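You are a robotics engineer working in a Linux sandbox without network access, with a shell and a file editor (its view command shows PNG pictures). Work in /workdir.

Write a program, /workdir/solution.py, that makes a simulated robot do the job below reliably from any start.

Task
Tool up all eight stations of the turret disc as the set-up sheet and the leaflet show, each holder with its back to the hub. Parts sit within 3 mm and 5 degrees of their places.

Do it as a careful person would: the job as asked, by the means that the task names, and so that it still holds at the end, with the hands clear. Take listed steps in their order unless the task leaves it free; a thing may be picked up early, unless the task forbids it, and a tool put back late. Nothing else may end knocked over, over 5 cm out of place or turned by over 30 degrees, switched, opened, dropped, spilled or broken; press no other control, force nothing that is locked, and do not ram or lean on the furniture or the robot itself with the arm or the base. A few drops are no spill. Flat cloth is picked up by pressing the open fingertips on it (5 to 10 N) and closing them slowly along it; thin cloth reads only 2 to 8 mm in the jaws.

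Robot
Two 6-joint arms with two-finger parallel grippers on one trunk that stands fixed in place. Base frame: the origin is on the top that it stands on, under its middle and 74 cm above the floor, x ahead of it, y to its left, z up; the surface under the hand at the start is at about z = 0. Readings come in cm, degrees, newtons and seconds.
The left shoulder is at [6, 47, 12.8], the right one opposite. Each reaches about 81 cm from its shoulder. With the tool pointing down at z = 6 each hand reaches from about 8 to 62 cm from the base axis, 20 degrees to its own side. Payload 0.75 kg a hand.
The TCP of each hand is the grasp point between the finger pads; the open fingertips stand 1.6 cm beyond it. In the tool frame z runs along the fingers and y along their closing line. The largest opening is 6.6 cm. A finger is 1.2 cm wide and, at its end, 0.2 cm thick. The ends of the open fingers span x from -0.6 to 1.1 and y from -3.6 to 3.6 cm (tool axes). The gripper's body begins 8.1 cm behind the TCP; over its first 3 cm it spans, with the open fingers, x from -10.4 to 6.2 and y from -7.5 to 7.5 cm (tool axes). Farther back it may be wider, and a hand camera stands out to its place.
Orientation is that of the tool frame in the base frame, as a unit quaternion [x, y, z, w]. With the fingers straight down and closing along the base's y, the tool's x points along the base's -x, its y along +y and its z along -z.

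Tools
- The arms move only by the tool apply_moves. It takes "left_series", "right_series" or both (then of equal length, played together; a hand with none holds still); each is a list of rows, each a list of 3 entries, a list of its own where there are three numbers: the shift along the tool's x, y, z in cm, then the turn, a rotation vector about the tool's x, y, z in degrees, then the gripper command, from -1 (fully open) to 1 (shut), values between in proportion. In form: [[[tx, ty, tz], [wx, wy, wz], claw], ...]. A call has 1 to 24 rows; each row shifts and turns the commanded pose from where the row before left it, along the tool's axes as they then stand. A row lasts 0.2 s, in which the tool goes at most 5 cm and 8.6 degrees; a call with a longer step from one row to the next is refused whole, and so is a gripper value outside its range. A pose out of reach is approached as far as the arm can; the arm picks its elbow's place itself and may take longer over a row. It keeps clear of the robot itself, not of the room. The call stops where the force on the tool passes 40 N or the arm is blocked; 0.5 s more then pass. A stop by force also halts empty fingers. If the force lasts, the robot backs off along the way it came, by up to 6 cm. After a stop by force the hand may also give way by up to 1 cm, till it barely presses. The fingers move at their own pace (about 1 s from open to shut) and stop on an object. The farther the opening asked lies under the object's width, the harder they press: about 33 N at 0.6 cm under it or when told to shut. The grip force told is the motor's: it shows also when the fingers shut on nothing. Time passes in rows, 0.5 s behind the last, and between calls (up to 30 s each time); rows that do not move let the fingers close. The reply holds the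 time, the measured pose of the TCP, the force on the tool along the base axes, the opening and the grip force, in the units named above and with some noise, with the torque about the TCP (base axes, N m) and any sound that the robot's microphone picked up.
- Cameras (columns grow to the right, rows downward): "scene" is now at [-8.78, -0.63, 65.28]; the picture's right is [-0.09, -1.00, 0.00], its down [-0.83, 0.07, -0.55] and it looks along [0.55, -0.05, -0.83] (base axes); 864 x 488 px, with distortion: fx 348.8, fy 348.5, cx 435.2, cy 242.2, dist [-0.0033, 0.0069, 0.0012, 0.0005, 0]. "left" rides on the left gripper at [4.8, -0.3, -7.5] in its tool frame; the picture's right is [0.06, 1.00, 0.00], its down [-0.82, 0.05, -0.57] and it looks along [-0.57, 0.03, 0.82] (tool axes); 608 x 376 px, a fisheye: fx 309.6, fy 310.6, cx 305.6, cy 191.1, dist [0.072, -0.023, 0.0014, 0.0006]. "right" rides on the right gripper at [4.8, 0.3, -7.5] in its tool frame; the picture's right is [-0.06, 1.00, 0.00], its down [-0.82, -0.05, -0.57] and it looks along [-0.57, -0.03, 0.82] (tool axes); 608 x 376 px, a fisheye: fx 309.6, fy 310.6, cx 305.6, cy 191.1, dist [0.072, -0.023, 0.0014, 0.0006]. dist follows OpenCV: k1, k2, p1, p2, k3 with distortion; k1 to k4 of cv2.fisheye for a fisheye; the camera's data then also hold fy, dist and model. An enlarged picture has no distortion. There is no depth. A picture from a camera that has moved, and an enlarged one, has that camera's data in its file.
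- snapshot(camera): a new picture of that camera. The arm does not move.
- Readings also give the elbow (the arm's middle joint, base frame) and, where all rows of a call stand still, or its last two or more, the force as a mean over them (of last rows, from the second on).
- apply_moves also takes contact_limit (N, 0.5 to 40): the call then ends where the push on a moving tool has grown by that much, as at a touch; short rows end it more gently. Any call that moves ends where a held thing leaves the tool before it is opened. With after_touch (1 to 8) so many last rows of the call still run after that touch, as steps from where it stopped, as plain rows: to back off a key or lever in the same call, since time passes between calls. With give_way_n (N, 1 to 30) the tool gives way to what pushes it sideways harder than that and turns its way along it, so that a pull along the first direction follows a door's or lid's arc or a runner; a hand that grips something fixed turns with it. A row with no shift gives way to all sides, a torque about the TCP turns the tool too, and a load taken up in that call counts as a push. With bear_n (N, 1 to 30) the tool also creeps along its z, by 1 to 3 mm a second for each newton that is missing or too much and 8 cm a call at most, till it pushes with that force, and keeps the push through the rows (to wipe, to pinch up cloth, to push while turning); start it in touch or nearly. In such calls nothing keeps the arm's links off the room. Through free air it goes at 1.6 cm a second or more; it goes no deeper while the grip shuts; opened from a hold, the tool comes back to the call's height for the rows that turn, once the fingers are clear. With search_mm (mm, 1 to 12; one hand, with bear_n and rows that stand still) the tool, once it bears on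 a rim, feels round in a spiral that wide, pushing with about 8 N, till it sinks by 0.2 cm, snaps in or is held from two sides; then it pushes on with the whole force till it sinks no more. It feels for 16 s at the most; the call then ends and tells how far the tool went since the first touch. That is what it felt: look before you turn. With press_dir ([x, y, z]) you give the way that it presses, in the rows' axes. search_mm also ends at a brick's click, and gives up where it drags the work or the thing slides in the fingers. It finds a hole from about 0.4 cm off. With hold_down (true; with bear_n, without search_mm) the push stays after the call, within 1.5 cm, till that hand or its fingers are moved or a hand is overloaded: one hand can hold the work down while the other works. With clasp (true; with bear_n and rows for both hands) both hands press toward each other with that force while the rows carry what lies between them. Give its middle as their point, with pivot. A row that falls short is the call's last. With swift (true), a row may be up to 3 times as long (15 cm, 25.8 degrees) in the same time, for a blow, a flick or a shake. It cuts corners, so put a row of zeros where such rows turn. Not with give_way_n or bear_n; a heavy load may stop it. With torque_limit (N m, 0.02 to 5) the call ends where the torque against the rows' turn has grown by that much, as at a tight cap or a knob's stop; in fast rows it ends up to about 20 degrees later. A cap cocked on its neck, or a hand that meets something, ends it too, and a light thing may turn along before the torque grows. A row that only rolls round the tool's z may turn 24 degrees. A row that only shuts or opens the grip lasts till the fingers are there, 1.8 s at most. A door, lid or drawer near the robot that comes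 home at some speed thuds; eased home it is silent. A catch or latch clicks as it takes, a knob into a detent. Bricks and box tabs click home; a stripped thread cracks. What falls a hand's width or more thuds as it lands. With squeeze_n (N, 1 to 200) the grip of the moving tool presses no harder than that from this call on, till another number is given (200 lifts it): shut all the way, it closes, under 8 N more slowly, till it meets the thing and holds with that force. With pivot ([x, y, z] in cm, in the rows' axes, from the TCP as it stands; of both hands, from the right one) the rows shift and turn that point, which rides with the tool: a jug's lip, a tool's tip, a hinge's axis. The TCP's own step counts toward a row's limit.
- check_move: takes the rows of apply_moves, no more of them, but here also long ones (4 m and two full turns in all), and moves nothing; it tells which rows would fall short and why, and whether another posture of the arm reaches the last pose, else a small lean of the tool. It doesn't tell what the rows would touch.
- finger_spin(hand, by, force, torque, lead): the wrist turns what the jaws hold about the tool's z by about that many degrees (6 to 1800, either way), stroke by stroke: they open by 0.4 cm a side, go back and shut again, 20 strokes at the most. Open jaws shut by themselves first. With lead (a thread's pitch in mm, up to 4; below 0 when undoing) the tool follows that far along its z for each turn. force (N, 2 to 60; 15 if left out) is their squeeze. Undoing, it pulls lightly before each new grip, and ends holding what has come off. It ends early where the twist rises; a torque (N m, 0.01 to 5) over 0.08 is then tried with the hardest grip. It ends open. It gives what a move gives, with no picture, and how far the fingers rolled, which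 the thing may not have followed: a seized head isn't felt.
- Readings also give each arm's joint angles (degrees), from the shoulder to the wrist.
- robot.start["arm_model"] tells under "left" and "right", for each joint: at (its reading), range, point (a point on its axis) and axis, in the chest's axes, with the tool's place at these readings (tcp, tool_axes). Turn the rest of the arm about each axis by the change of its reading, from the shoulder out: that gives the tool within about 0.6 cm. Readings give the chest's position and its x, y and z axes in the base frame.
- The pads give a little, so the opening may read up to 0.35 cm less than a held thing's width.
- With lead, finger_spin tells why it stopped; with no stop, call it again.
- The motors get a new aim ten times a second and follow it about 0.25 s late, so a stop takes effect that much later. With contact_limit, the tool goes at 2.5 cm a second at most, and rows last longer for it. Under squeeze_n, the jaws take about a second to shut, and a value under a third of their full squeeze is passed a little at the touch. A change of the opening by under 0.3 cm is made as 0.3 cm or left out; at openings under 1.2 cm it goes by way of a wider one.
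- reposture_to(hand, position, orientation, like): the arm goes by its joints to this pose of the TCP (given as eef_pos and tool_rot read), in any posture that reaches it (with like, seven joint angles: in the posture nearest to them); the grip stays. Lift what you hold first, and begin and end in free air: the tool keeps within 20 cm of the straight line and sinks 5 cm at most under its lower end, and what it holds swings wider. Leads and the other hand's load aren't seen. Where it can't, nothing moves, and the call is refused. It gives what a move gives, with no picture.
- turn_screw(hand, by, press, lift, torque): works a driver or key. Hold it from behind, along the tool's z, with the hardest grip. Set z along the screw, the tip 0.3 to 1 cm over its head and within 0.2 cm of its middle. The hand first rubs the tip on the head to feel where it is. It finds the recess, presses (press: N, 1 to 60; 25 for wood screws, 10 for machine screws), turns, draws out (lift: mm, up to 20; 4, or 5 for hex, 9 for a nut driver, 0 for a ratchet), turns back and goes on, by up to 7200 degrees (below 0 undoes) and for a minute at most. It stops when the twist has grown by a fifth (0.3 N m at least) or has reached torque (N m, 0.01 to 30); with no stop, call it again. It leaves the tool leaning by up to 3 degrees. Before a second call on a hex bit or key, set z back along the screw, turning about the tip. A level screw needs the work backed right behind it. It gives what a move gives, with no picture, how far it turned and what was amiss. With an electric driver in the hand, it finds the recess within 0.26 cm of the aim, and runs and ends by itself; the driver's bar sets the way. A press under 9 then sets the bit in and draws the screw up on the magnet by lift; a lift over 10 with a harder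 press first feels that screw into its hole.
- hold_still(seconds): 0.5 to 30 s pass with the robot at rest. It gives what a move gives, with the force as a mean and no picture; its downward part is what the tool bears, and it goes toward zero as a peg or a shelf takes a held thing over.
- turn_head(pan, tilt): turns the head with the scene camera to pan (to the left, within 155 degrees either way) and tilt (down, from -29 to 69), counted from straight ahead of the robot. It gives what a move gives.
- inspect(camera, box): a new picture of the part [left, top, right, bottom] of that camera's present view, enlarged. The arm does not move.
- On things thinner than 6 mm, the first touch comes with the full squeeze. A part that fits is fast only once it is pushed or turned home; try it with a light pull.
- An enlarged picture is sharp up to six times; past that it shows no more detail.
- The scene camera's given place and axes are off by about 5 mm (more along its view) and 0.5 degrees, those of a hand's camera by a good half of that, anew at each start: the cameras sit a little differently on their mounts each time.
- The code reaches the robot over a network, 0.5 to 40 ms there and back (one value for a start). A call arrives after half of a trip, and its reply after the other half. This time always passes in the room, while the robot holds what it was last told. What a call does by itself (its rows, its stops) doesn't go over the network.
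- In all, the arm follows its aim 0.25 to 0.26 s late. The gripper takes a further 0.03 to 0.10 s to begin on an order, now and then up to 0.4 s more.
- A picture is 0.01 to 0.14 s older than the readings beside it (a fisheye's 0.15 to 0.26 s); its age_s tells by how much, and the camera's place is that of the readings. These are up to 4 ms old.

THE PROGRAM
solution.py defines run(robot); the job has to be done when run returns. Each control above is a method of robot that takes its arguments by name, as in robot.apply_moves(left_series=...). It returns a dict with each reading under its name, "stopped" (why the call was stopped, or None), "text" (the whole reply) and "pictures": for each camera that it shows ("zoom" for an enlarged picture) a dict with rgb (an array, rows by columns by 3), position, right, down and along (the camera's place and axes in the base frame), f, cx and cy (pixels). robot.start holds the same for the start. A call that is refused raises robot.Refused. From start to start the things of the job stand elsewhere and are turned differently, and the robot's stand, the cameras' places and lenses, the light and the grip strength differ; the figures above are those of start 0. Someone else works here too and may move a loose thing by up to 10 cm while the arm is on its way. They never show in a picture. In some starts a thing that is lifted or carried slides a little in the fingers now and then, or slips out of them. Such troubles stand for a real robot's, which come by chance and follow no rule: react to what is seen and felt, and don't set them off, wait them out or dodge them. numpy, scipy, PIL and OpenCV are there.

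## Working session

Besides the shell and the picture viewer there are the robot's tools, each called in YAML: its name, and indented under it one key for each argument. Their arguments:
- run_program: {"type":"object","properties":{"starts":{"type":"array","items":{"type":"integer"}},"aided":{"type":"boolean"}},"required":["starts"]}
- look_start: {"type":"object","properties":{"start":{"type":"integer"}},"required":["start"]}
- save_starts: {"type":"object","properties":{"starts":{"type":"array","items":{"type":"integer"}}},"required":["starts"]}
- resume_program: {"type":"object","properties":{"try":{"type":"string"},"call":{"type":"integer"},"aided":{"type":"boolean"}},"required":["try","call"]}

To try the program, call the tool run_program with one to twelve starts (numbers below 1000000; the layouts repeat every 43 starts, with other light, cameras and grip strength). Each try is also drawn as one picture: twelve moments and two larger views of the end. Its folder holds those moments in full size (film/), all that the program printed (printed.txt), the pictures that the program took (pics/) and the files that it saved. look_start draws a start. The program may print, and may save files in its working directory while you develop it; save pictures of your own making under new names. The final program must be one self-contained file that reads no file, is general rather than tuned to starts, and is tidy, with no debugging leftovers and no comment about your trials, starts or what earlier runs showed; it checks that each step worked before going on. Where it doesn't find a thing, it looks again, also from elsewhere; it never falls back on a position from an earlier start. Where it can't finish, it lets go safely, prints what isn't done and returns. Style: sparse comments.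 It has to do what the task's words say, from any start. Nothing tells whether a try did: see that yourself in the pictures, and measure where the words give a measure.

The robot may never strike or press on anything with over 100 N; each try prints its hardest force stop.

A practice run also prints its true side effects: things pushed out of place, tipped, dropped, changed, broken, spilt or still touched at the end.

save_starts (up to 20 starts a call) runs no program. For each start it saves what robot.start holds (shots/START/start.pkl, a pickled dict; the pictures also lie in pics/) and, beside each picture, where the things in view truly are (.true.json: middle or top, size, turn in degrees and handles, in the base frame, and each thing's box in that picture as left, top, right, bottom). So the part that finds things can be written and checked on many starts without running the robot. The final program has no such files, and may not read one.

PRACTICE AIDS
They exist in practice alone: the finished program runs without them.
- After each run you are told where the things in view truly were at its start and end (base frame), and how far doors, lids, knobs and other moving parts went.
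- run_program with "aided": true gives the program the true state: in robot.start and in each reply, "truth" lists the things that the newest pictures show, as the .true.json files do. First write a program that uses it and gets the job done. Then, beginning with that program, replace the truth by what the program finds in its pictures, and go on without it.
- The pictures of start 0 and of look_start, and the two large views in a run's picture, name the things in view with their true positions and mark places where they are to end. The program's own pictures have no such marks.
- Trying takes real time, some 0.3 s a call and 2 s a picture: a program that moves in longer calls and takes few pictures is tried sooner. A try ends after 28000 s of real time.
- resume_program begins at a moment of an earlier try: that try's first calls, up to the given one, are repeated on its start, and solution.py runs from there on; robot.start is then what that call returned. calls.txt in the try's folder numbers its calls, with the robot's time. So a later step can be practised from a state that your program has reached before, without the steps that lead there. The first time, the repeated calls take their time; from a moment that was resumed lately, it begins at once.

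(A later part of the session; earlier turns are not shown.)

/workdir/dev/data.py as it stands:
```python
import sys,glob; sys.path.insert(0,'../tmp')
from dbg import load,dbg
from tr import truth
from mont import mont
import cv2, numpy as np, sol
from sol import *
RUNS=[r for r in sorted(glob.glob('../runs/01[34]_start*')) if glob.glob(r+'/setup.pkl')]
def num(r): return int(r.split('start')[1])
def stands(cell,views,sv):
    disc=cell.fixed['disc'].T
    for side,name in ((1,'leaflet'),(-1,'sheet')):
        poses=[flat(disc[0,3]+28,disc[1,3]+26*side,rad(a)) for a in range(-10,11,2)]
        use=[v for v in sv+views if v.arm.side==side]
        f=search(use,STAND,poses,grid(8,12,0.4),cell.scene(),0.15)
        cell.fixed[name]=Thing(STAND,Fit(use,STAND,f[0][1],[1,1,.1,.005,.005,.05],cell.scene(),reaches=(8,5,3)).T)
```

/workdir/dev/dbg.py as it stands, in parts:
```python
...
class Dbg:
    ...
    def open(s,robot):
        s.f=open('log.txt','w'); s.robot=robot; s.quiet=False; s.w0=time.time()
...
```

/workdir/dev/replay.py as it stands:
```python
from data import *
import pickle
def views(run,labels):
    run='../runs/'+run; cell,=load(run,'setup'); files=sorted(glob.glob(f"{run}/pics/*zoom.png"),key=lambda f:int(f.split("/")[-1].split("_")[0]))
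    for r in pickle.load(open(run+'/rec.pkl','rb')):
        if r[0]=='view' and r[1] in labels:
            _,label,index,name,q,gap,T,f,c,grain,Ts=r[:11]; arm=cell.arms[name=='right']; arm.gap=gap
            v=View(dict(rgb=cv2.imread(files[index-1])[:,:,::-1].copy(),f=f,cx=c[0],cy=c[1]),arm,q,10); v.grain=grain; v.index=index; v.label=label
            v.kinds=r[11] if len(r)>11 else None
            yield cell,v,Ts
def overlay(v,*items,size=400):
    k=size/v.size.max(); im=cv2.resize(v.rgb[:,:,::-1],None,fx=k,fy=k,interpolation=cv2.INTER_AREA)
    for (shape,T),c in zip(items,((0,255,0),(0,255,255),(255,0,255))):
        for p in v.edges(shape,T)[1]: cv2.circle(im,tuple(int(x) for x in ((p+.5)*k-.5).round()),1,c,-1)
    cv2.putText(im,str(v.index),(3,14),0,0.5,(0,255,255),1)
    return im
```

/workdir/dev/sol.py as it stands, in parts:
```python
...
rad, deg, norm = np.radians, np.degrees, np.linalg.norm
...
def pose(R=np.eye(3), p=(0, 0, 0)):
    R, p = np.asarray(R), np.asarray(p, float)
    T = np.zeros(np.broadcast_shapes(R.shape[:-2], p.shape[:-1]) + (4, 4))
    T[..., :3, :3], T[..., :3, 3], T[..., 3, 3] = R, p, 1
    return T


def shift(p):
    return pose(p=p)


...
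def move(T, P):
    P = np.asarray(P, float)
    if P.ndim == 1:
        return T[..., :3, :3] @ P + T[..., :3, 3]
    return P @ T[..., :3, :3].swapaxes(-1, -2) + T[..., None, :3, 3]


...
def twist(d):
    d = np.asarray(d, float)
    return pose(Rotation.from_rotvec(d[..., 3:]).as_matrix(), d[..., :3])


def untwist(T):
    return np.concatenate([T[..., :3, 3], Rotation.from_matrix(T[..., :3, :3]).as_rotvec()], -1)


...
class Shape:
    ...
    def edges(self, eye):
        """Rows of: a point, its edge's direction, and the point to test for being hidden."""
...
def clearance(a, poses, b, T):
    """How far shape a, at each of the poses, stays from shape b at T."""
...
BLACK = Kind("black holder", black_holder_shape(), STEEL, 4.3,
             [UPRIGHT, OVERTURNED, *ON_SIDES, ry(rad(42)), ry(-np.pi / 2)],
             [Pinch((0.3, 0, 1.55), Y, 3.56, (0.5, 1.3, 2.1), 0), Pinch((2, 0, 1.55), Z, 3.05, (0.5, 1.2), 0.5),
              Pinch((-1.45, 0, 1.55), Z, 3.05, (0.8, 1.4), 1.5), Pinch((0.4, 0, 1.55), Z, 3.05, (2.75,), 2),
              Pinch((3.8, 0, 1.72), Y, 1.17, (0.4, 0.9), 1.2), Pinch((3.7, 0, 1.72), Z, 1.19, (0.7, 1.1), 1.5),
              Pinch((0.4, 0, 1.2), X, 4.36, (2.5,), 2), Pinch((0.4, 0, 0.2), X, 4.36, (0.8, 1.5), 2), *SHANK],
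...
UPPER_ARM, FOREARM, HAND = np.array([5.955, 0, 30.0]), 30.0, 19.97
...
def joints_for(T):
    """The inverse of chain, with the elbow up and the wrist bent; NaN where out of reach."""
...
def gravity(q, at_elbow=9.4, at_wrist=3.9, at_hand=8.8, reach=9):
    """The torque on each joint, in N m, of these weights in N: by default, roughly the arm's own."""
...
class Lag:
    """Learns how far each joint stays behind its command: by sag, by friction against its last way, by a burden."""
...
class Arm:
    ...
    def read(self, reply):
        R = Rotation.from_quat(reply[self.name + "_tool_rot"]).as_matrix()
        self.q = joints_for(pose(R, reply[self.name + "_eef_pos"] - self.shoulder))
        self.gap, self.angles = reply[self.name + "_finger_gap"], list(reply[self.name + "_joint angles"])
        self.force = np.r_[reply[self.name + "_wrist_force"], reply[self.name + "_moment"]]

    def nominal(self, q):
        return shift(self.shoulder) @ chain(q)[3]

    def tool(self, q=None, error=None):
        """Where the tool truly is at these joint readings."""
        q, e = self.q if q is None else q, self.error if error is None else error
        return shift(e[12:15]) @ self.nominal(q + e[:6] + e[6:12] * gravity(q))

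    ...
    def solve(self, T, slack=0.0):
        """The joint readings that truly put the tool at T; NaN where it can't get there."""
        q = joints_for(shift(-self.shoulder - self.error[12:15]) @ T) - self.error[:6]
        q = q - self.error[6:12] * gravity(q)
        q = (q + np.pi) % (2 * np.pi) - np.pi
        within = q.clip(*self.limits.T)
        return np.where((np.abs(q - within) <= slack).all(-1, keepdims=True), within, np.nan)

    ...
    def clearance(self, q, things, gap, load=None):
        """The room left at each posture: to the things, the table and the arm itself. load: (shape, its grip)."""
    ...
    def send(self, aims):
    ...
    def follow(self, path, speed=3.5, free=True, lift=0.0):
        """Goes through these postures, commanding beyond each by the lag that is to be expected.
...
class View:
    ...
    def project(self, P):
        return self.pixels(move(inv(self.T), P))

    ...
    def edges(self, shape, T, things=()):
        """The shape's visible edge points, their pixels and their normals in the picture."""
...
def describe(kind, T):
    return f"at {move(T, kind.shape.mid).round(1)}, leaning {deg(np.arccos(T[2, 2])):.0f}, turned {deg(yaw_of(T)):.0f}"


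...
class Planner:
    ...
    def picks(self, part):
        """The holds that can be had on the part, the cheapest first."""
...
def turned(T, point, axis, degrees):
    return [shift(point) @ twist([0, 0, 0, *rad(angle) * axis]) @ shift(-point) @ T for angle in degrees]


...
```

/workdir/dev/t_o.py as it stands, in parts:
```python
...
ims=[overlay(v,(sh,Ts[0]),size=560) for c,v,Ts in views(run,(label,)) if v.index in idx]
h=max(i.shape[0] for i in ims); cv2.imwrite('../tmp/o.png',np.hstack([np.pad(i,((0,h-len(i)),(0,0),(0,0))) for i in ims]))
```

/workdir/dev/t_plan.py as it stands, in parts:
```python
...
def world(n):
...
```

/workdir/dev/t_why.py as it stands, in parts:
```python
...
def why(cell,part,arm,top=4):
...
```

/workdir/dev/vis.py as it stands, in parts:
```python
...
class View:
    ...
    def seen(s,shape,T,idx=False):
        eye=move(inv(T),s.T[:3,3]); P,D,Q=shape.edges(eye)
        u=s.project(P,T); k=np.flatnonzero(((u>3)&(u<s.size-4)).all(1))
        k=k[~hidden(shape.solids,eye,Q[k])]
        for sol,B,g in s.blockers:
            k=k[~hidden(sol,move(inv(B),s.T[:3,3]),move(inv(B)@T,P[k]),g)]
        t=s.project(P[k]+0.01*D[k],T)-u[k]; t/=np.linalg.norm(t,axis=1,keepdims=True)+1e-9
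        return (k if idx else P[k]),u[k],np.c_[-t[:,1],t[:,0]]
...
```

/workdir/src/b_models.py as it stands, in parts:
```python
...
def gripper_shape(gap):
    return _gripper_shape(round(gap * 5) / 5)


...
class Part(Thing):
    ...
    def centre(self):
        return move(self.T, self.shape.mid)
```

```bash
cd /workdir; cat > solution.py <<'EOF'
import os,sys; os.environ['OPENBLAS_NUM_THREADS']='1'; sys.path.insert(0,'/workdir/dev')
import sol
from sol import *
from dbg import dbg,Spy
import re,types
def run(robot):
    a=Arm.__new__(Arm); a.robot=robot; a.name='left'
    a.shoulder = robot.start["chest position"] + np.array(robot.start["arm_model"]['left']["point"][1])
    a.read(robot.start); a.claw=1.0; a.lag=Lag(); a.way=np.zeros(6); a.load=types.SimpleNamespace(kind=BLACK); a.error=np.zeros(21)
    a.aim=a.nominal(a.q+a.lag(a.q,np.array([0,-1,-1,0,0,0]),4.3))
    q=a.q.copy(); q[1]-=0.3; q[2]-=0.2; a.follow([q],3); q[0]=rad(-55); q[3]=0; a.follow([q],3)
    for s,e,w in ((15,75,60),(22,68,60),(26,63,60),(29,60,60),(32,57,60),(35,54,55),(38,51,50),(40,49,42)):
        g=rad([-55,s,e,0,w,deg(q[5])])
        try:
            a.follow([g],2,free=False); q1=a.q.copy(); c=joints_for(shift(-a.shoulder)@a.aim); down=deg(c-q1)[1]
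            c2=c-[0,rad(4.0),0,0,0,0]; a.send(a.nominal(np.vstack([np.linspace(c,c2,9)[1:],[c2]*2])))
            own,load=gravity(q1)[1],gravity(q1,0,0,4.3,HAND)[1]
            print(f'own {own:.2f} load {load:.2f} effort {own+1.45*load:.1f} down {down:.2f} up {deg(c2-a.q)[1]:.2f} moved {deg(a.q-q1)[1]:.2f} z {a.tool()[2,3]:.0f}',a.force[:3])
            a.way[1]=-1
        except Trouble as t: print('STOP',s); break
EOF
```

```text
(no output)
```

resume_program:
  try: "023_start30"
  call: 210
  aided: true

```text
start 30: the program ran to its end; ended at 325 s after 18 calls; force stops 0; side effects: tu turn2 is still touched; picture: runs/025_start30/film.png
truly, at the start (base frame, cm): black turning holder middle [18.5, 32.3, 2.8], turned 8.0 degrees; black turning holder middle [30.0, 28.0, 3.6], turned -90.0 degrees; black turning holder middle [46.8, 36.6, 1.8], turned 82.0 degrees; silver boring holder middle [23.0, 39.1, 3.9], turned -90.0 degrees; silver boring holder middle [30.0, 39.1, 3.9], turned -90.0 degrees; silver boring holder middle [44.0, 18.7, 3.3], turned 170.0 degrees; red station stopper middle [40.9, -34.5, 2.4], turned -114.0 degrees; red station stopper middle [13.4, -19.2, 2.4], turned -113.0 degrees; brass sleeve middle [45.3, -27.9, 1.9], turned 33.0 degrees; brass sleeve middle [41.5, -19.4, 1.9], turned -18.0 degrees; gold spot drill middle [25.5, -29.0, 4.3], turned -90.0 degrees; long reamer middle [32.5, -29.0, 6.2], turned -90.0 degrees; thick black drill middle [32.5, -35.0, 5.7], turned -90.0 degrees; set-up sheet middle [60.3, -21.7, 13.3], turned -86.0 degrees; leaflet middle [59.8, 36.0, 13.3], turned -86.0 degrees
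truly, at the end (base frame, cm): black turning holder middle [40.0, 13.0, 7.0], turned 45.0 degrees; black turning holder middle [20.6, 5.0, 7.0], turned 180.0 degrees; black turning holder middle [49.4, -9.2, 19.7], turned 43.0 degrees; silver boring holder middle [23.0, 39.1, 3.9], turned -90.0 degrees; silver boring holder middle [30.0, 39.1, 3.9], turned -90.0 degrees; silver boring holder middle [44.0, 18.7, 3.3], turned 170.0 degrees; red station stopper middle [40.9, -34.5, 2.4], turned -114.0 degrees; red station stopper middle [13.4, -19.2, 2.4], turned -113.0 degrees; brass sleeve middle [45.3, -27.9, 1.9], turned 33.0 degrees; brass sleeve middle [41.5, -19.4, 1.9], turned -18.0 degrees; gold spot drill middle [25.5, -29.0, 4.3], turned -90.0 degrees; long reamer middle [32.5, -29.0, 6.2], turned -90.0 degrees; thick black drill middle [32.5, -35.0, 5.7], turned -90.0 degrees; set-up sheet middle [60.3, -21.7, 13.3], turned -86.0 degrees
own 7.16 load 2.30 effort 10.5 down -0.86 up -2.98 moved -1.88 z 26 [ 3.2 -5.3 -6.5]
own 7.90 load 2.44 effort 11.4 down -1.19 up -3.30 moved -1.89 z 24 [ 4.1 -6.5 -6.2]
own 8.29 load 2.53 effort 12.0 down -1.12 up -3.20 moved -1.93 z 24 [ 4.5 -7.2 -4.3]
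own 8.56 load 2.58 effort 12.3 down -1.10 up -3.45 moved -1.65 z 23 [ 4.8 -6.7 -5.3]
own 8.84 load 2.64 effort 12.7 down -1.28 up -3.28 moved -2.00 z 22 [ 7.1 -9.4 -5.1]
own 9.13 load 2.75 effort 13.1 down -1.15 up -3.90 moved -1.26 z 21 [ 3.5 -5.1 -8.1]
own 9.44 load 2.85 effort 13.6 down -1.43 up -5.24 moved -0.20 z 20 [ 12.3 -16.8  -9.1]
own 9.66 load 2.97 effort 14.0 down -1.40 up -5.31 moved -0.09 z 21 [ 22.  -30.7  -3.2]
```

resume_program:
  try: "023_start0"
  call: 132
  aided: true

```text
start 0: the program ran to its end; ended at 239 s after 18 calls; force stops 0; side effects: tu turn2 is still touched; picture: runs/026_start0/film.png
truly, at the start (base frame, cm): black turning holder middle [7.6, 22.1, 1.8], turned -159.0 degrees; black turning holder middle [30.0, 18.0, 3.6], turned -90.0 degrees; black turning holder middle [45.4, 26.8, 1.3], turned -84.0 degrees; silver boring holder middle [8.1, 33.1, 3.3], turned -87.0 degrees; silver boring holder middle [30.0, 29.1, 3.9], turned -90.0 degrees; silver boring holder middle [37.0, 29.1, 3.9], turned -90.0 degrees; red station stopper middle [28.9, -56.4, 2.4], turned 138.0 degrees; red station stopper middle [39.8, -35.0, 2.4], turned 64.0 degrees; brass sleeve middle [4.5, -19.8, 1.9], turned -5.0 degrees; brass sleeve middle [14.0, -26.9, 1.9], turned 56.0 degrees; gold spot drill middle [25.5, -39.0, 4.3], turned -90.0 degrees; long reamer middle [32.5, -39.0, 6.2], turned -90.0 degrees; thick black drill middle [32.5, -45.0, 5.7], turned -90.0 degrees; leaflet middle [61.4, 25.2, 13.3], turned -93.0 degrees; set-up sheet middle [57.6, -27.5, 13.3], turned -96.0 degrees
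truly, at the end (base frame, cm): black turning holder middle [7.6, 22.1, 1.8], turned -159.0 degrees; black turning holder middle [30.0, 18.0, 3.6], turned -90.0 degrees; black turning holder middle [46.4, -10.9, 21.3], turned -92.0 degrees; silver boring holder middle [8.1, 33.1, 3.3], turned -87.0 degrees; silver boring holder middle [30.0, 29.1, 3.9], turned -90.0 degrees; silver boring holder middle [37.0, 29.1, 3.9], turned -90.0 degrees; red station stopper middle [28.9, -56.4, 2.4], turned 138.0 degrees; red station stopper middle [39.8, -35.0, 2.4], turned 64.0 degrees; brass sleeve middle [4.5, -19.8, 1.9], turned -5.0 degrees; brass sleeve middle [14.0, -26.9, 1.9], turned 56.0 degrees; gold spot drill middle [25.5, -39.0, 4.3], turned -90.0 degrees; long reamer middle [32.5, -39.0, 6.2], turned -90.0 degrees; thick black drill middle [32.5, -45.0, 5.7], turned -90.0 degrees; set-up sheet middle [57.6, -27.5, 13.3], turned -96.0 degrees; leaflet middle [61.4, 25.2, 13.3], turned -93.0 degrees
own 7.20 load 2.30 effort 10.5 down -0.58 up -1.90 moved -2.68 z 26 [  6.9 -11.   -0.9]
own 7.88 load 2.44 effort 11.4 down -0.18 up -2.29 moved -1.89 z 23 [ 6.1 -8.  -4.5]
own 8.29 load 2.52 effort 11.9 down -0.42 up -2.30 moved -2.12 z 23 [ 6.4 -9.1 -3.5]
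own 8.58 load 2.58 effort 12.3 down -0.56 up -2.67 moved -1.89 z 22 [ 2.  -3.4 -9.6]
own 8.83 load 2.63 effort 12.6 down -0.49 up -2.78 moved -1.71 z 21 [ 5.9 -7.2 -6.3]
own 9.13 load 2.74 effort 13.1 down -0.41 up -2.81 moved -1.60 z 21 [ 1.6 -2.4 -9.6]
own 9.40 load 2.84 effort 13.5 down -0.19 up -2.42 moved -1.77 z 21 [ 6.4 -9.4 -5.3]
own 9.67 load 2.96 effort 14.0 down -0.62 up -2.52 moved -2.10 z 22 [  7.5 -10.8  -5.4]
```

```bash
cd /workdir/dev; cat > t_prof.py <<'EOF'
from replay import *
import sys,sol
run,kind=sys.argv[1:3]; idx=list(map(int,sys.argv[3:])); sh=getattr(sol,kind).shape
for c,v,Ts in views(run,('held',)):
    if v.index not in idx: continue
    tool=v.arm.tool(v.q); T=Ts[0]; print(v.index,'grain',round(v.grain,1),'px/cm',round(v.f/norm(T[:3,3]-v.T[:3,3])),v.size)
    mid=move(T,sh.mid); o1=[];o2=[]
    for a in range(-8,9,2):
        S=turned(T,mid,tool[:3,1],[a])[0]; fr=pose(tool[:3,:3],mid)
        f=Fit([v],sh,S,[0.3,0.1,0.3,0.04,0.0005,0.04],[],fr); g=Fit([v],sh,f.T,[0.3,0.1,0.3,0.04,0.12,0.04],[],fr,(5,3,3))
        ang=lambda X: deg(untwist(inv(fr)@X@inv(T)@fr)[4])
        o1.append(f'{a}:{f.score:.2f}/{f.count}/{f.worth:.1f}'); o2.append(f'{ang(g.T):.1f}:{g.score:.2f}/{g.count}/{g.worth:.1f}')
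    print('  ',*o1); print('  ',*o2)
EOF
OPENBLAS_NUM_THREADS=1 python3 t_prof.py 023_start0 BLACK 36 37 38 39 40 44 51;OPENBLAS_NUM_THREADS=1 python3 t_prof.py 023_start0 SILVER 55 59
```

```text
36 grain 2.8 px/cm 48 [608 608]
   -8:0.42/103/5.7 -6:0.49/96/7.0 -4:0.51/90/7.0 -2:0.53/83/6.9 0:0.73/87/11.6 2:0.59/72/7.1 4:0.54/69/5.9 6:0.49/65/4.7 8:0.45/64/4.0
   -7.2:0.46/103/6.8 -5.2:0.50/93/7.1 -4.0:0.52/90/7.1 -0.0:0.74/85/11.4 0.1:0.74/86/11.5 1.1:0.62/72/7.5 4.1:0.60/71/7.1 6.1:0.49/64/4.7 8.2:0.47/64/4.3
37 grain 2.0 px/cm 34 [608 608]
   -8:0.45/101/6.4 -6:0.47/93/6.3 -4:0.52/85/6.9 -2:0.70/81/10.0 0:0.75/79/10.9 2:0.68/72/8.6 4:0.51/68/5.3 6:0.50/65/4.8 8:0.40/65/3.2
   -7.1:0.46/100/6.4 -5.2:0.49/90/6.4 -4.0:0.53/86/7.1 -2.5:0.71/81/10.4 0.2:0.74/83/11.2 1.2:0.70/70/8.8 3.9:0.51/68/5.2 5.3:0.50/65/4.9 6.7:0.48/66/4.7
38 grain 2.0 px/cm 33 [608 608]
   -8:0.47/101/6.9 -6:0.47/92/6.3 -4:0.52/84/6.7 -2:0.75/81/11.1 0:0.76/77/10.9 2:0.72/72/9.3 4:0.56/68/6.2 6:0.54/65/5.6 8:0.44/65/4.0
   -7.7:0.50/97/7.3 -4.9:0.51/87/6.7 -3.3:0.53/84/7.0 -2.8:0.76/82/11.5 0.3:0.77/83/11.7 1.4:0.73/70/9.3 3.3:0.58/69/6.6 6.2:0.54/65/5.5 7.9:0.46/65/4.2
39 grain 2.0 px/cm 31 [608 608]
   -8:0.40/111/5.7 -6:0.45/100/6.1 -4:0.49/90/6.6 -2:0.68/83/9.9 0:0.69/83/10.2 2:0.63/82/8.8 4:0.48/70/4.9 6:0.45/68/4.2 8:0.44/65/3.8
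   -7.7:0.41/111/5.7 -6.4:0.44/99/6.0 -1.9:0.67/83/9.7 -1.6:0.69/82/10.0 -0.1:0.70/83/10.3 1.6:0.64/82/9.0 3.9:0.49/70/5.0 4.8:0.44/70/4.3 7.5:0.45/65/4.1
40 grain 2.0 px/cm 32 [608 608]
   -8:0.44/137/8.1 -6:0.47/119/8.0 -4:0.48/108/7.5 -2:0.67/96/11.2 0:0.72/92/12.0 2:0.69/84/10.4 4:0.53/82/6.7 6:0.50/78/5.8 8:0.48/70/4.9
   -7.7:0.45/135/8.3 -6.1:0.46/119/7.8 -3.4:0.49/104/7.5 -1.5:0.68/95/11.3 -0.1:0.72/92/12.0 1.3:0.71/85/10.9 3.9:0.53/81/6.7 5.4:0.49/78/5.7 7.8:0.49/70/5.0
44 grain 2.0 px/cm 37 [608 608]
   -8:0.52/114/9.1 -6:0.56/125/11.1 -4:0.60/112/11.3 -2:0.69/112/13.6 0:0.77/110/15.6 2:0.72/109/14.1 4:0.61/122/12.4 6:0.39/114/5.4 8:0.35/109/4.2
   -6.5:0.55/125/11.1 -5.5:0.56/125/11.3 -1.8:0.69/112/13.6 -1.7:0.69/112/13.7 0.1:0.76/110/15.5 0.4:0.70/122/15.4 1.5:0.71/122/15.4 5.5:0.41/121/6.3 8.0:0.36/109/4.4
51 grain 2.0 px/cm 37 [608 608]
   -8:0.38/127/5.6 -6:0.33/131/4.2 -4:0.43/133/7.6 -2:0.48/137/9.7 0:0.67/135/15.7 2:0.65/135/15.2 4:0.53/136/11.3 6:0.44/135/8.1 8:0.36/134/5.4
   -8.2:0.38/127/5.6 -4.8:0.42/132/7.1 -3.2:0.43/133/7.7 -0.0:0.67/135/15.7 0.0:0.67/135/15.8 1.4:0.67/135/15.9 1.8:0.64/136/15.1 5.2:0.46/136/8.7 8.2:0.39/134/6.3
55 grain 2.0 px/cm 37 [608 608]
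   -8:0.36/139/5.6 -6:0.37/145/6.1 -4:0.36/145/5.7 -2:0.49/149/10.8 0:0.64/146/16.2 2:0.51/146/11.4 4:0.42/145/7.9 6:0.37/144/6.3 8:0.38/143/6.4
   -8.1:0.36/139/5.7 -5.9:0.36/145/6.0 -3.0:0.37/145/6.2 -0.0:0.65/146/16.3 -0.0:0.65/146/16.3 0.3:0.63/146/15.7 2.9:0.48/147/10.2 5.7:0.38/145/6.5 8.2:0.38/143/6.3
59 grain 2.0 px/cm 36 [608 608]
   -8:0.23/118/0.9 -6:0.26/118/1.7 -4:0.32/118/3.4 -2:0.68/126/15.1 0:0.75/126/17.4 2:0.69/126/15.4 4:0.63/128/13.7 6:0.27/118/2.2 8:0.27/116/2.0
   -7.4:0.23/117/1.0 -5.0:0.28/118/2.4 -0.2:0.75/126/17.3 -0.2:0.75/126/17.4 -0.1:0.76/126/17.5 0.3:0.75/126/17.4 0.6:0.75/126/17.3 5.6:0.28/120/2.5 7.8:0.27/115/2.1
```

```bash
cd /workdir/dev; python3 - <<'EOF'
from replay import *
ims=[]
for c,v,Ts in views('023_start0',('held',)):
    if v.index in (36,37,38):
        T=Ts[0]; P=move(T,np.array([[-1.78,-1.78,2.98],[-1.78,1.78,2.98],[2.58,1.78,2.98],[2.58,-1.78,2.98],[-1.78,-1.78,0],[-1.78,1.78,0],[0,0,-2.86]])); u=v.project(P)
        k=2.0*34/ (v.f/norm(T[:3,3]-v.T[:3,3])); c0=u[[0,1,4,5]].mean(0)-[0,20/k*2]
        M=np.array([[k,0,200-k*c0[0]],[0,k,290-k*c0[1]]]); im=cv2.warpAffine((255*(v.rgb[:,:,::-1]/255)**0.6).astype(np.uint8),M,(400,540),flags=cv2.INTER_CUBIC)
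        for p in v.edges(BLACK.shape,T)[1]: cv2.circle(im,tuple(int(round(x)) for x in M@[*p,1]),1,(0,255,0),-1)
        for p in u[:4]: cv2.circle(im,tuple(int(round(x)) for x in M@[*p,1]),3,(0,0,255),1)
        ims.append(im)
cv2.imwrite('../tmp/o.png',np.hstack(ims))
EOF
```

```text
(no output)
```

View /workdir/tmp/o.png

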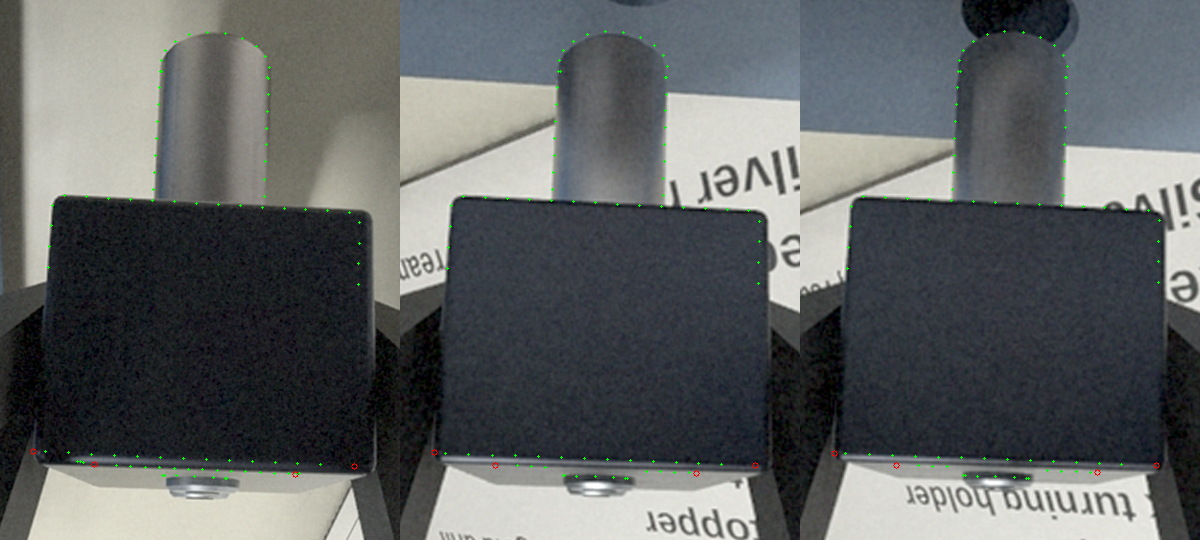

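```bash
cd /workdir/dev; cat > t_glob.py <<'EOF'
from replay import *
import sys,sol
run,kind=sys.argv[1:3]; idx=list(map(int,sys.argv[3:])); sh=getattr(sol,kind).shape; rng=np.random.default_rng(0)
for c,v,Ts in views(run,('held',)):
    if v.index not in idx: continue
    tool=v.arm.tool(v.q); T=Ts[0]; mid=move(T,sh.mid); fr=pose(tool[:3,:3],mid); R=[]
    for k in range(150):
        S=fr@twist(rng.normal(size=6)*[.15,.03,.15,.005,.08,.005])@inv(fr)@T
        g=Fit([v],sh,S,[0.3,0.1,0.3,0.04,0.12,0.04],[],fr,(8,5,3,3)); d=untwist(inv(tool)@g.T@inv(T)@tool); R.append((g.worth,g.score,g.count,deg(d[4]),*(move(inv(tool)@g.T,-2.86*Z)-move(inv(tool)@T,-2.86*Z)),deg(d[3]),deg(d[5])))
    R=np.array(sorted(R,reverse=True)); seen=[]; print(v.index)
    for r in R:
        if all(abs(r[3]-s)>0.8 for s in seen): seen.append(r[3]); print('  ',r.round(2))
        if len(seen)==5: break
EOF
OPENBLAS_NUM_THREADS=1 python3 t_glob.py 023_start0 BLACK 36 37 40
```

```text
36
   [11.75  0.74 87.    0.01  0.01 -0.   -0.02  0.01 -0.4 ]
   [10.68  0.71 84.   -2.44 -0.03  0.02 -0.28  0.91 -0.03]
   [10.13  0.69 83.   -4.4  -0.2  -0.   -0.05  0.66 -0.23]
   [ 9.8   0.65 87.    0.99  0.    0.    0.17 -0.73 -0.45]
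   [ 9.78  0.68 81.   -0.93 -0.03  0.   -0.02 -0.03 -0.34]
37
   [11.42  0.75 83.    0.18  0.02 -0.   -0.02  0.04 -0.29]
   [11.39  0.76 82.   -3.93 -0.18  0.   -0.04  0.32 -0.41]
   [10.67  0.73 80.   -2.35 -0.08 -0.   -0.08  0.73 -0.01]
   [10.31  0.72 80.   -0.78 -0.03  0.   -0.02 -0.06 -0.37]
   [ 8.76  0.7  70.    1.04  0.07 -0.01 -0.05  0.1  -0.25]
40
   [12.3   0.73 92.    0.17  0.01 -0.01 -0.    0.29  0.43]
   [11.61  0.69 94.   -0.69 -0.06  0.    0.03 -0.05 -0.06]
   [11.38  0.66 99.   -2.99 -0.18 -0.01 -0.02  0.23  0.43]
   [10.91  0.71 86.    1.05  0.07  0.01 -0.13 -0.08 -0.09]
   [10.5   0.63 97.   -4.38 -0.25 -0.   -0.06  0.27  0.23]
```

```bash
cd /workdir; for r in 023_start0 023_start30 019_start0 019_start5; do grep 'grip\|see held\|see loose' runs/$r/log.txt | grep -A1 -B1 'grip' | grep -v '^--' | cut -c17-90 | sed 's/ true.*//; s/grip \([0-9.]* [0-9.]*\).*/grip \1/' | paste - - - | head -7; done
```

```text
  see loose 0.71 168 28.0 d[ 0.   -0.09 -0.05][-1.   0.7 -0.1]	  grip 3.56 3.56	  see held 0.73 88 d[-0.2   0.1   0.21][-0.4  3.3 -0.2]
  see loose 0.73 143 31.0 d[ 0.05 -0.07 -0.01][ 0.5 -0.1 -0.1]	  grip 3.56 3.58	  see held 0.74 109 d[-0.43  0.11 -0.  ][ 0.4 -1.6  0.2]
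  see loose 0.69 178 31.7 d[ 0.04 -0.17 -0.01][-1.1  0.2 -0. ]	  grip 1.6 1.55	  see held 0.71 130 d[-0.14  0.11 -0.12][-1.3 -0.3 -1. ]
  see loose 0.71 165 30.1 d[0.02 0.2  0.03][-1.  -0.2  0.4]	  grip 3.56 3.56	  see held 0.69 135 d[ 0.    0.06 -0.02][-0.4 -0.2 -0.5]
  see loose 0.65 161 28.0 d[ 0.06 -0.   -0.05][ 0.4  0.3 -0. ]	  grip 3.58 3.6	  see held 0.52 149 d[ 0.1   0.06 -0.07][ 0.9 -1.   0.3]
  see loose 0.79 139 31.6 d[-0.   -0.05 -0.11][-0.   0.8 -0. ]	  grip 4.48 4.39	  see held 0.72 126 d[-0.1   0.12 -0.16][-0.3 -0.5 -0.1]
  see loose 0.54 169 22.9 d[-0.01  0.05 -0.03][-0.4  2.3 -0.5]	  grip 3.56 3.56	  see held 0.64 135 d[ 0.01 -0.05  0.04][ 0.3  1.7 -0.2]
  see loose 0.78 142 32.5 d[ 0.01  0.13 -0.  ][0.9 0.2 0.4]	  grip 3.56 3.56	  see held 0.76 119 d[-0.22 -0.01 -0.03][-0.2  0.1 -0.4]
  see loose 0.66 162 27.7 d[0.1  0.05 0.02][ 0.  -0.1  0.3]	  grip 1.6 1.55	  see held 0.76 113 d[-0.   -0.05 -0.1 ][ 0.1  0.1 -0.2]
  see loose 0.72 171 28.5 d[ 0.09 -0.15 -0.02][-0.8  0.2 -0.9]	  grip 3.56 3.56	  see held 0.7 107 d[-0.2   0.1   0.17][-0.6  3.3  0.2]
  see loose 0.7 197 35.0 d[-0.   -0.1  -0.06][ 0.2  0.3 -0.3]	  grip 3.56 3.56	  see held 0.55 145 d[ 0.49  0.07 -0.09][ 0.  15.8 -1. ]
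  see loose 0.61 231 34.0 d[ 0.02 -0.15 -0.13][ 2.4  0.9 -0.4]	  grip 1.6 1.55	  see held 0.63 186 d[-0.48  0.11  0.26][  0.8 -21.8   0.5]
  see loose 0.69 204 25.0 d[0.07 0.31 0.15][ 2.3 -1.5  0.5]	  grip 3.56 3.56	  see held 0.69 168 d[-0.01  0.11 -0.19][-0.5 -0.  -0.2]
  see loose 0.65 181 31.7 d[ 0.01 -0.02 -0.03][0.1 0.2 0.3]	  grip 3.58 3.6	  see held 0.65 146 d[ 0.15  0.12 -0.23][0.7 0.3 0.3]
  see loose 0.79 153 34.6 d[ 0.01 -0.04 -0.05][-0.1 -0.3 -0.2]	  grip 4.48 4.37	  see held 0.6 146 d[ 0.78  0.07 -0.02][ 0.1 13.8  0.2]
  see loose 0.81 153 35.3 d[ 0.12 -0.05 -0.14][ 0.7 -0.   0.5]	  grip 4.48 4.39	  see held 0.66 146 d[0.92 0.06 0.17][ 0.5 14.1  0. ]
```

```bash
cd /workdir; grep 'costs' runs/023_start0/log.txt | head -7; cat dev/t_plan.py; cat dev/t_why.py | head -30
```

```text
[ 155 c119 p34]   costs [1, 4, 6] [[2.1, 3.5, 2.2], [3.1, 1.8, 7.5], [6.4, 6.4, 6.6]]
[ 284 c215 p41]   costs [1, 6] [[2.1, 2.2], [6.4, 6.6]]
[ 329 c255 p45]   costs [1] [[6.4]]
[ 409 c320 p52]   costs [2, 5, 8] [[4.2, 3.3, 1.0], [4.2, 3.3, 1.2], [100.0, 100.0, 100.0]]
[ 464 c366 p56]   costs [2, 5] [[4.2, 3.3], [100.0, 100.0]]
[ 516 c414 p60]   costs [2] [[100.0]]
[ 519 c416 p60]   costs [2] [[100.0]]
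from data import *
import time,pickle
import os; SIDE=int(os.environ.get("SIDE",1))
OFF={'black':[2,0,0.15],'silver':[.4,0,.37],'red':[0,0,-.5],'brass':[0,0,-.65]}
class FakeRobot:
    start=pickle.load(open('../shots/0/start.pkl','rb'))
def world(n):
    tr=truth(n); cell=Cell(FakeRobot); cell.unknown=[]; cell.parts=[]
    ream=[t for t in tr if t['name']=='long reamer'][0]['centre']; d=np.array([ream[0]-0.5,ream[1]+34])
    cell.fixed['disc']=Thing(DISC,flat(*d,0)); cell.fixed['holder rack']=Thing(HOLDER_RACK,flat(*(d+[-2,29]),0)); cell.fixed['tool rack']=Thing(TOOL_RACK,flat(*(d+[-3,-31]),0))
    cell.fixed['leaflet']=Thing(STAND,flat(d[0]+25,d[1]+24,0))
    cell.walls=[Thing(WALL,flat(0,d[1]+y,0)) for y in (-91,91)]
    for t in tr:
        k=t['name'].split()[0]; c=np.array(t['centre']); yaw=rad(t['yaw']); tilt=t['tilt']
        if t['name'] in('leaflet','set-up sheet'): cell.fixed[t['name']]=Thing(STAND,flat(*c[:2],yaw+np.pi/2))
        elif k in OFF:
            kind={'black':BLACK,'silver':SILVER,'red':STOPPER,'brass':SLEEVE}[k]
            if k=='black' and tilt==90: R=rx(np.pi/2*SIDE*(1 if int(c[0]*10)%2 else -1)) if c[2]<3 else ry(-np.pi/2)
            elif tilt==159: R=ry(rad(21))@rx(np.pi)
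            else: R=ry(rad(tilt))
            T=pose(rz(yaw)@R,c)@shift(-np.array(OFF[k]))
            low=move(T,kind.shape.skin)[:,2].min()
            cell.parts.append(Part(kind,shift(max(0,-low)*Z)@T))
        elif k in('gold','long','thick'):
            kind={'gold':GOLD_DRILL,'long':REAMER,'thick':BLACK_DRILL}[k]; cell.parts.append(Part(kind,shift([*c[:2],0.4+kind.depth])))
    return cell
def desc(h): 
    return f"{h.arm.name[0]}{h.width:.1f}"
if __name__=='__main__':
  dbg.quiet='v' not in sys.argv
  for n in [int(a) for a in sys.argv[1:] if a!='v']:
    cell=world(n); pl=Planner(cell); t0=time.time(); stacks={k:[] for k in range(1,9)}; out=[]
    for kind,numbers in STEPS:
        numbers=list(numbers)
        while numbers:
            parts=[p for p in cell.parts if p.kind is kind and not p.station]
            if not parts: break
            seats={k:(stacks[k][-1].T@stacks[k][-1].kind.mouth if stacks[k] else cell.fixed['disc'].T@station(k)) for k in numbers}
            part,k=pl.choose(parts,seats); plan=pl.plan(part,pl.picks(part),Goal(cell,part,seats[k],k))
            s=f"{k}:{plan.cost:.0f}"+(f"({desc(plan.first)}>{desc(plan.meeting.hold)})" if plan.meeting else 'P' if plan.goal and not plan.goal.station else '')
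            if plan.cost>=100: s+=f"!!{part.centre.round()}n{len(pl.picks(part))}"
            out.append(s); part.T=seats[k]; part.station=k; stacks[k].append(part); numbers.remove(k)
        out.append('|')
    print(n,cell.fixed['disc'].T[:2,3].round(),f'{time.time()-t0:.0f}s',*out,flush=True)
from t_plan import *
def why(cell,part,arm,top=4):
    pl=Planner(cell); g=part.kind.grasps; wo=pl.way_out(part)
    tools=((part.T@part.kind.spins)[:,None]@g.grips).reshape(-1,4,4); W=np.tile(g.widths,len(part.kind.spins))
    things=cell.obstacles(arm,[part],alone=True); names={id(v):k for k,v in cell.fixed.items()}
    lim=arm.limits.copy(); arm.limits=lim+rad(40)*np.array([-1,1])
    q=arm.solve(tools); qb=arm.solve(tools@shift(-APPROACH*Z)); qo=arm.solve(shift(wo)@tools)
    rows=[]
    for i in np.nonzero(~np.isnan(q[:,0]+qb[:,0]+qo[:,0])&(tools[:,2,2]<0))[0]:
        Q=np.array([q[i],qb[i],qo[i]]); over=deg(np.maximum(lim[:,0]-Q,Q-lim[:,1]).max(0)).clip(0)
        rooms={'self':arm.clearance(Q,[],W[i]+.9).min()}
        for t in things:
            c=clearance(gripper_shape(W[i]+.9),arm.tool(Q),t.shape,t.T).min()
            if c<0.5: rooms[names.get(id(t),getattr(getattr(t,'kind',None),'name','other'))]=c
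        bad=over.sum()/5+sum(max(0,0.25-r) for r in rooms.values())
        rows.append((bad,f"w{W[i]} lean {deg(np.arccos(-tools[i,2,2])):.0f} q {deg(q[i]).round()} over {over.round()} "+str({k:round(float(v),1) for k,v in rooms.items()})))
    arm.limits=lim
    for b,s in sorted(rows)[:top]: print(f'  {b:.1f}',s)
if __name__=='__main__':
  for n in map(int,sys.argv[1:]):
    cell=world(n); pl=Planner(cell)
    for p in cell.parts:
        if not pl.picks(p):
            print(n,p.kind.name,describe(p.kind,p.T)); why(cell,p,cell.arms[int(p.centre[1]<0)],2)
```

```bash
cd /workdir/dev; cat > t_why2.py <<'EOF'
from t_why import *
import sys
cell,=load('../runs/'+sys.argv[1],'setup'); pl=Planner(cell)
for p in cell.parts:
    if p.T is not None:
        h=pl.picks(p); print(p.kind.name,describe(p.kind,p.T),len(h),round(h[0].cost,1) if h else None)
        if not h: why(cell,p,cell.arms[int(p.centre[1]<0)],5)
print([deg(a.error[:6]).round(1) for a in cell.arms],[a.error[12:15] for a in cell.arms])
EOF
OPENBLAS_NUM_THREADS=1 python3 t_why2.py 023_start0; OPENBLAS_NUM_THREADS=1 python3 t_plan.py 0
```

```text
black holder at [30.5 17.7  3.6], leaning 2, turned -90 33 0.7
black holder at [46.  26.2  1.3], leaning 43, turned -84 44 0.1
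black holder at [ 8.1 22.2  1.8], leaning 89, turned -160 5 1.4
silver holder at [30.5 28.8  4. ], leaning 0, turned -91 81 0.7
silver holder at [37.5 28.8  3.9], leaning 0, turned -91 83 0.7
silver holder at [ 8.7 33.2  3.3], leaning 0, turned -88 0 None
  0.6 w3.58 lean 0 q [-80. -33. 155.   4.  59.   0.] over [3. 0. 0. 0. 0. 0.] {'self': 3.0, 'left': 0.5}
  0.6 w3.58 lean 0 q [-80. -34. 154.   4.  62.   0.] over [3. 0. 0. 0. 0. 0.] {'self': 3.0, 'left': 0.4}
  0.6 w3.58 lean 0 q [-80. -35. 153.   4.  64.   0.] over [3. 0. 0. 0. 0. 0.] {'self': 3.0, 'left': 0.4}
  1.2 w3.58 lean 15 q [-82. -19. 148.   6.  68.  -3.] over [6. 0. 0. 0. 0. 0.] {'self': 3.0}
  1.2 w3.58 lean 15 q [-82. -20. 147.   6.  70.  -3.] over [6. 0. 0. 0. 0. 0.] {'self': 3.0}
red stopper at [ 28.4 -56.8   2.3], leaning 180, turned -0 18 0.9
red stopper at [ 39.5 -35.5   2.3], leaning 0, turned 0 26 0.1
brass sleeve at [ 13.9 -27.1   1.9], leaning 0, turned -1 21 0.1
brass sleeve at [  4.5 -19.9   1.8], leaning 1, turned -4 15 0.4
gold drill at [ 25.3 -39.3   4.3], leaning 1, turned 0 18 0.1
reamer at [ 32.3 -39.4   6.1], leaning 0, turned 0 52 0.1
black drill at [ 32.2 -45.4   5.7], leaning 0, turned 0 46 0.1
[array([ 0.5,  0.1, -0.8, -4.2, -1.9,  8.7]), array([-1.2, -0.1, -0.1,  1.4,  1.1,  6.3])] [array([-0.01,  0.23, -0.12]), array([ 0.01, -0.23,  0.04])]
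0 [32. -5.] 32s 4:2 6:2 1:6(l1.6>r3.6) | 8:1 2:4 5:5 | 3:1 7:5(r1.6>l3.0) | 2:2 8:3 | 2:0 | 8:0 | 5:0 |
```

```bash
cd /workdir/dev; cat > t_why3.py <<'EOF'
from t_why import *
cell=world(0); pl=Planner(cell); p=min(cell.parts,key=lambda p:norm(p.centre[:2]-[8,33])); print(describe(p.kind,p.T))
for h in pl.picks(p): t=h.T@h.grip; print(round(h.cost,1),h.width,h.opening,t[:3,3],t[:3,2],deg(h.arm.solve(t)).round())
why(cell,p,cell.arms[0],8)
c2,=load('../runs/023_start0','setup'); p=min(c2.parts,key=lambda p:norm(p.centre[:2]-[8,33])); a=c2.arms[0]
for h in pl.picks(min(cell.parts,key=lambda p:norm(p.centre[:2]-[8,33]))):
    t=p.T@h.grip; lim=a.limits.copy(); a.limits=lim+rad(40)*np.array([-1,1]); Q=np.array([a.solve(x) for x in (t,t@shift(-APPROACH*Z),shift(LIFT*Z)@t)]); a.limits=lim
    print(deg(Q).round(), [ (k,clearance(gripper_shape(h.opening),a.tool(Q),x.shape,x.T).round(1)) for k,x in list(c2.fixed.items())+list(enumerate(c2.parts)) if x is not p and clearance(gripper_shape(h.opening),a.tool(Q),x.shape,x.T).min()<1],a.clearance(Q,[],h.opening))
EOF
OPENBLAS_NUM_THREADS=1 python3 t_why3.py; python3 -c "
import pickle; s=pickle.load(open('../shots/0/start.pkl','rb')); print(s['arm_model']['left']['range'])"
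```

```text
at [ 8.1 33.1  3.3], leaning 0, turned -87
2.8 4.48 5.380000000000001 [ 9.51 33.12  6.34] [-0.71 -0.04 -0.71] [-37.  -6. 146. -27.  79. -25.]
3.3 4.48 5.380000000000001 [ 9.51 33.12  6.34] [-0.71 -0.04 -0.71] [-37.  -6. 146. -27.  79. 155.]
  0.0 w4.48 lean 45 q [-37.  -6. 146. -27.  79. -25.] over [0. 0. 0. 0. 0. 0.] {'self': 3.0}
  0.0 w4.48 lean 45 q [-37.  -6. 146. -27.  79. 155.] over [0. 0. 0. 0. 0. 0.] {'self': 3.0}
  0.2 w4.48 lean 30 q [-46. -19. 149. -23.  73. -37.] over [0. 0. 0. 0. 0. 0.] {'self': 3.0, 'left': 0.0}
  0.2 w4.48 lean 30 q [-46. -19. 149. -23.  73. 143.] over [0. 0. 0. 0. 0. 0.] {'self': 3.0, 'left': 0.0}
  0.3 w4.48 lean 60 q [-32.   7. 143. -30.  86. 163.] over [0. 0. 0. 0. 0. 0.] {'self': -0.0, 'holder rack': 0.2}
  0.6 w4.48 lean 60 q [-33.   7. 144. -30.  84. 164.] over [0. 0. 0. 0. 0. 0.] {'self': -0.3, 'holder rack': 0.2}
  0.6 w4.48 lean 45 q [-38.  -6. 147. -28.  78. 155.] over [0. 0. 0. 0. 0. 0.] {'self': -0.3}
  0.6 w4.48 lean 45 q [-38.  -6. 147. -28.  78. -25.] over [0. 0. 0. 0. 0. 0.] {'self': -0.3}
[[-37.  -6. 145. -22.  82. -33.]
 [-33.  -7. 138. -19.  91. -34.]
 [-37. -13. 141. -22.  92. -38.]] [] [-1.05  3.    3.  ]
[[-37.  -6. 145. -22.  82. 147.]
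 [-33.  -7. 138. -19.  91. 146.]
 [-37. -13. 141. -22.  92. 142.]] [] [-1.05  3.    3.  ]
[[-175.0, 175.0], [-104.0, 70.0], [0.0, 0.0], [2.0, 178.0], [-175.0, 175.0], [-105.0, 126.0], [-175.0, 175.0]]
```

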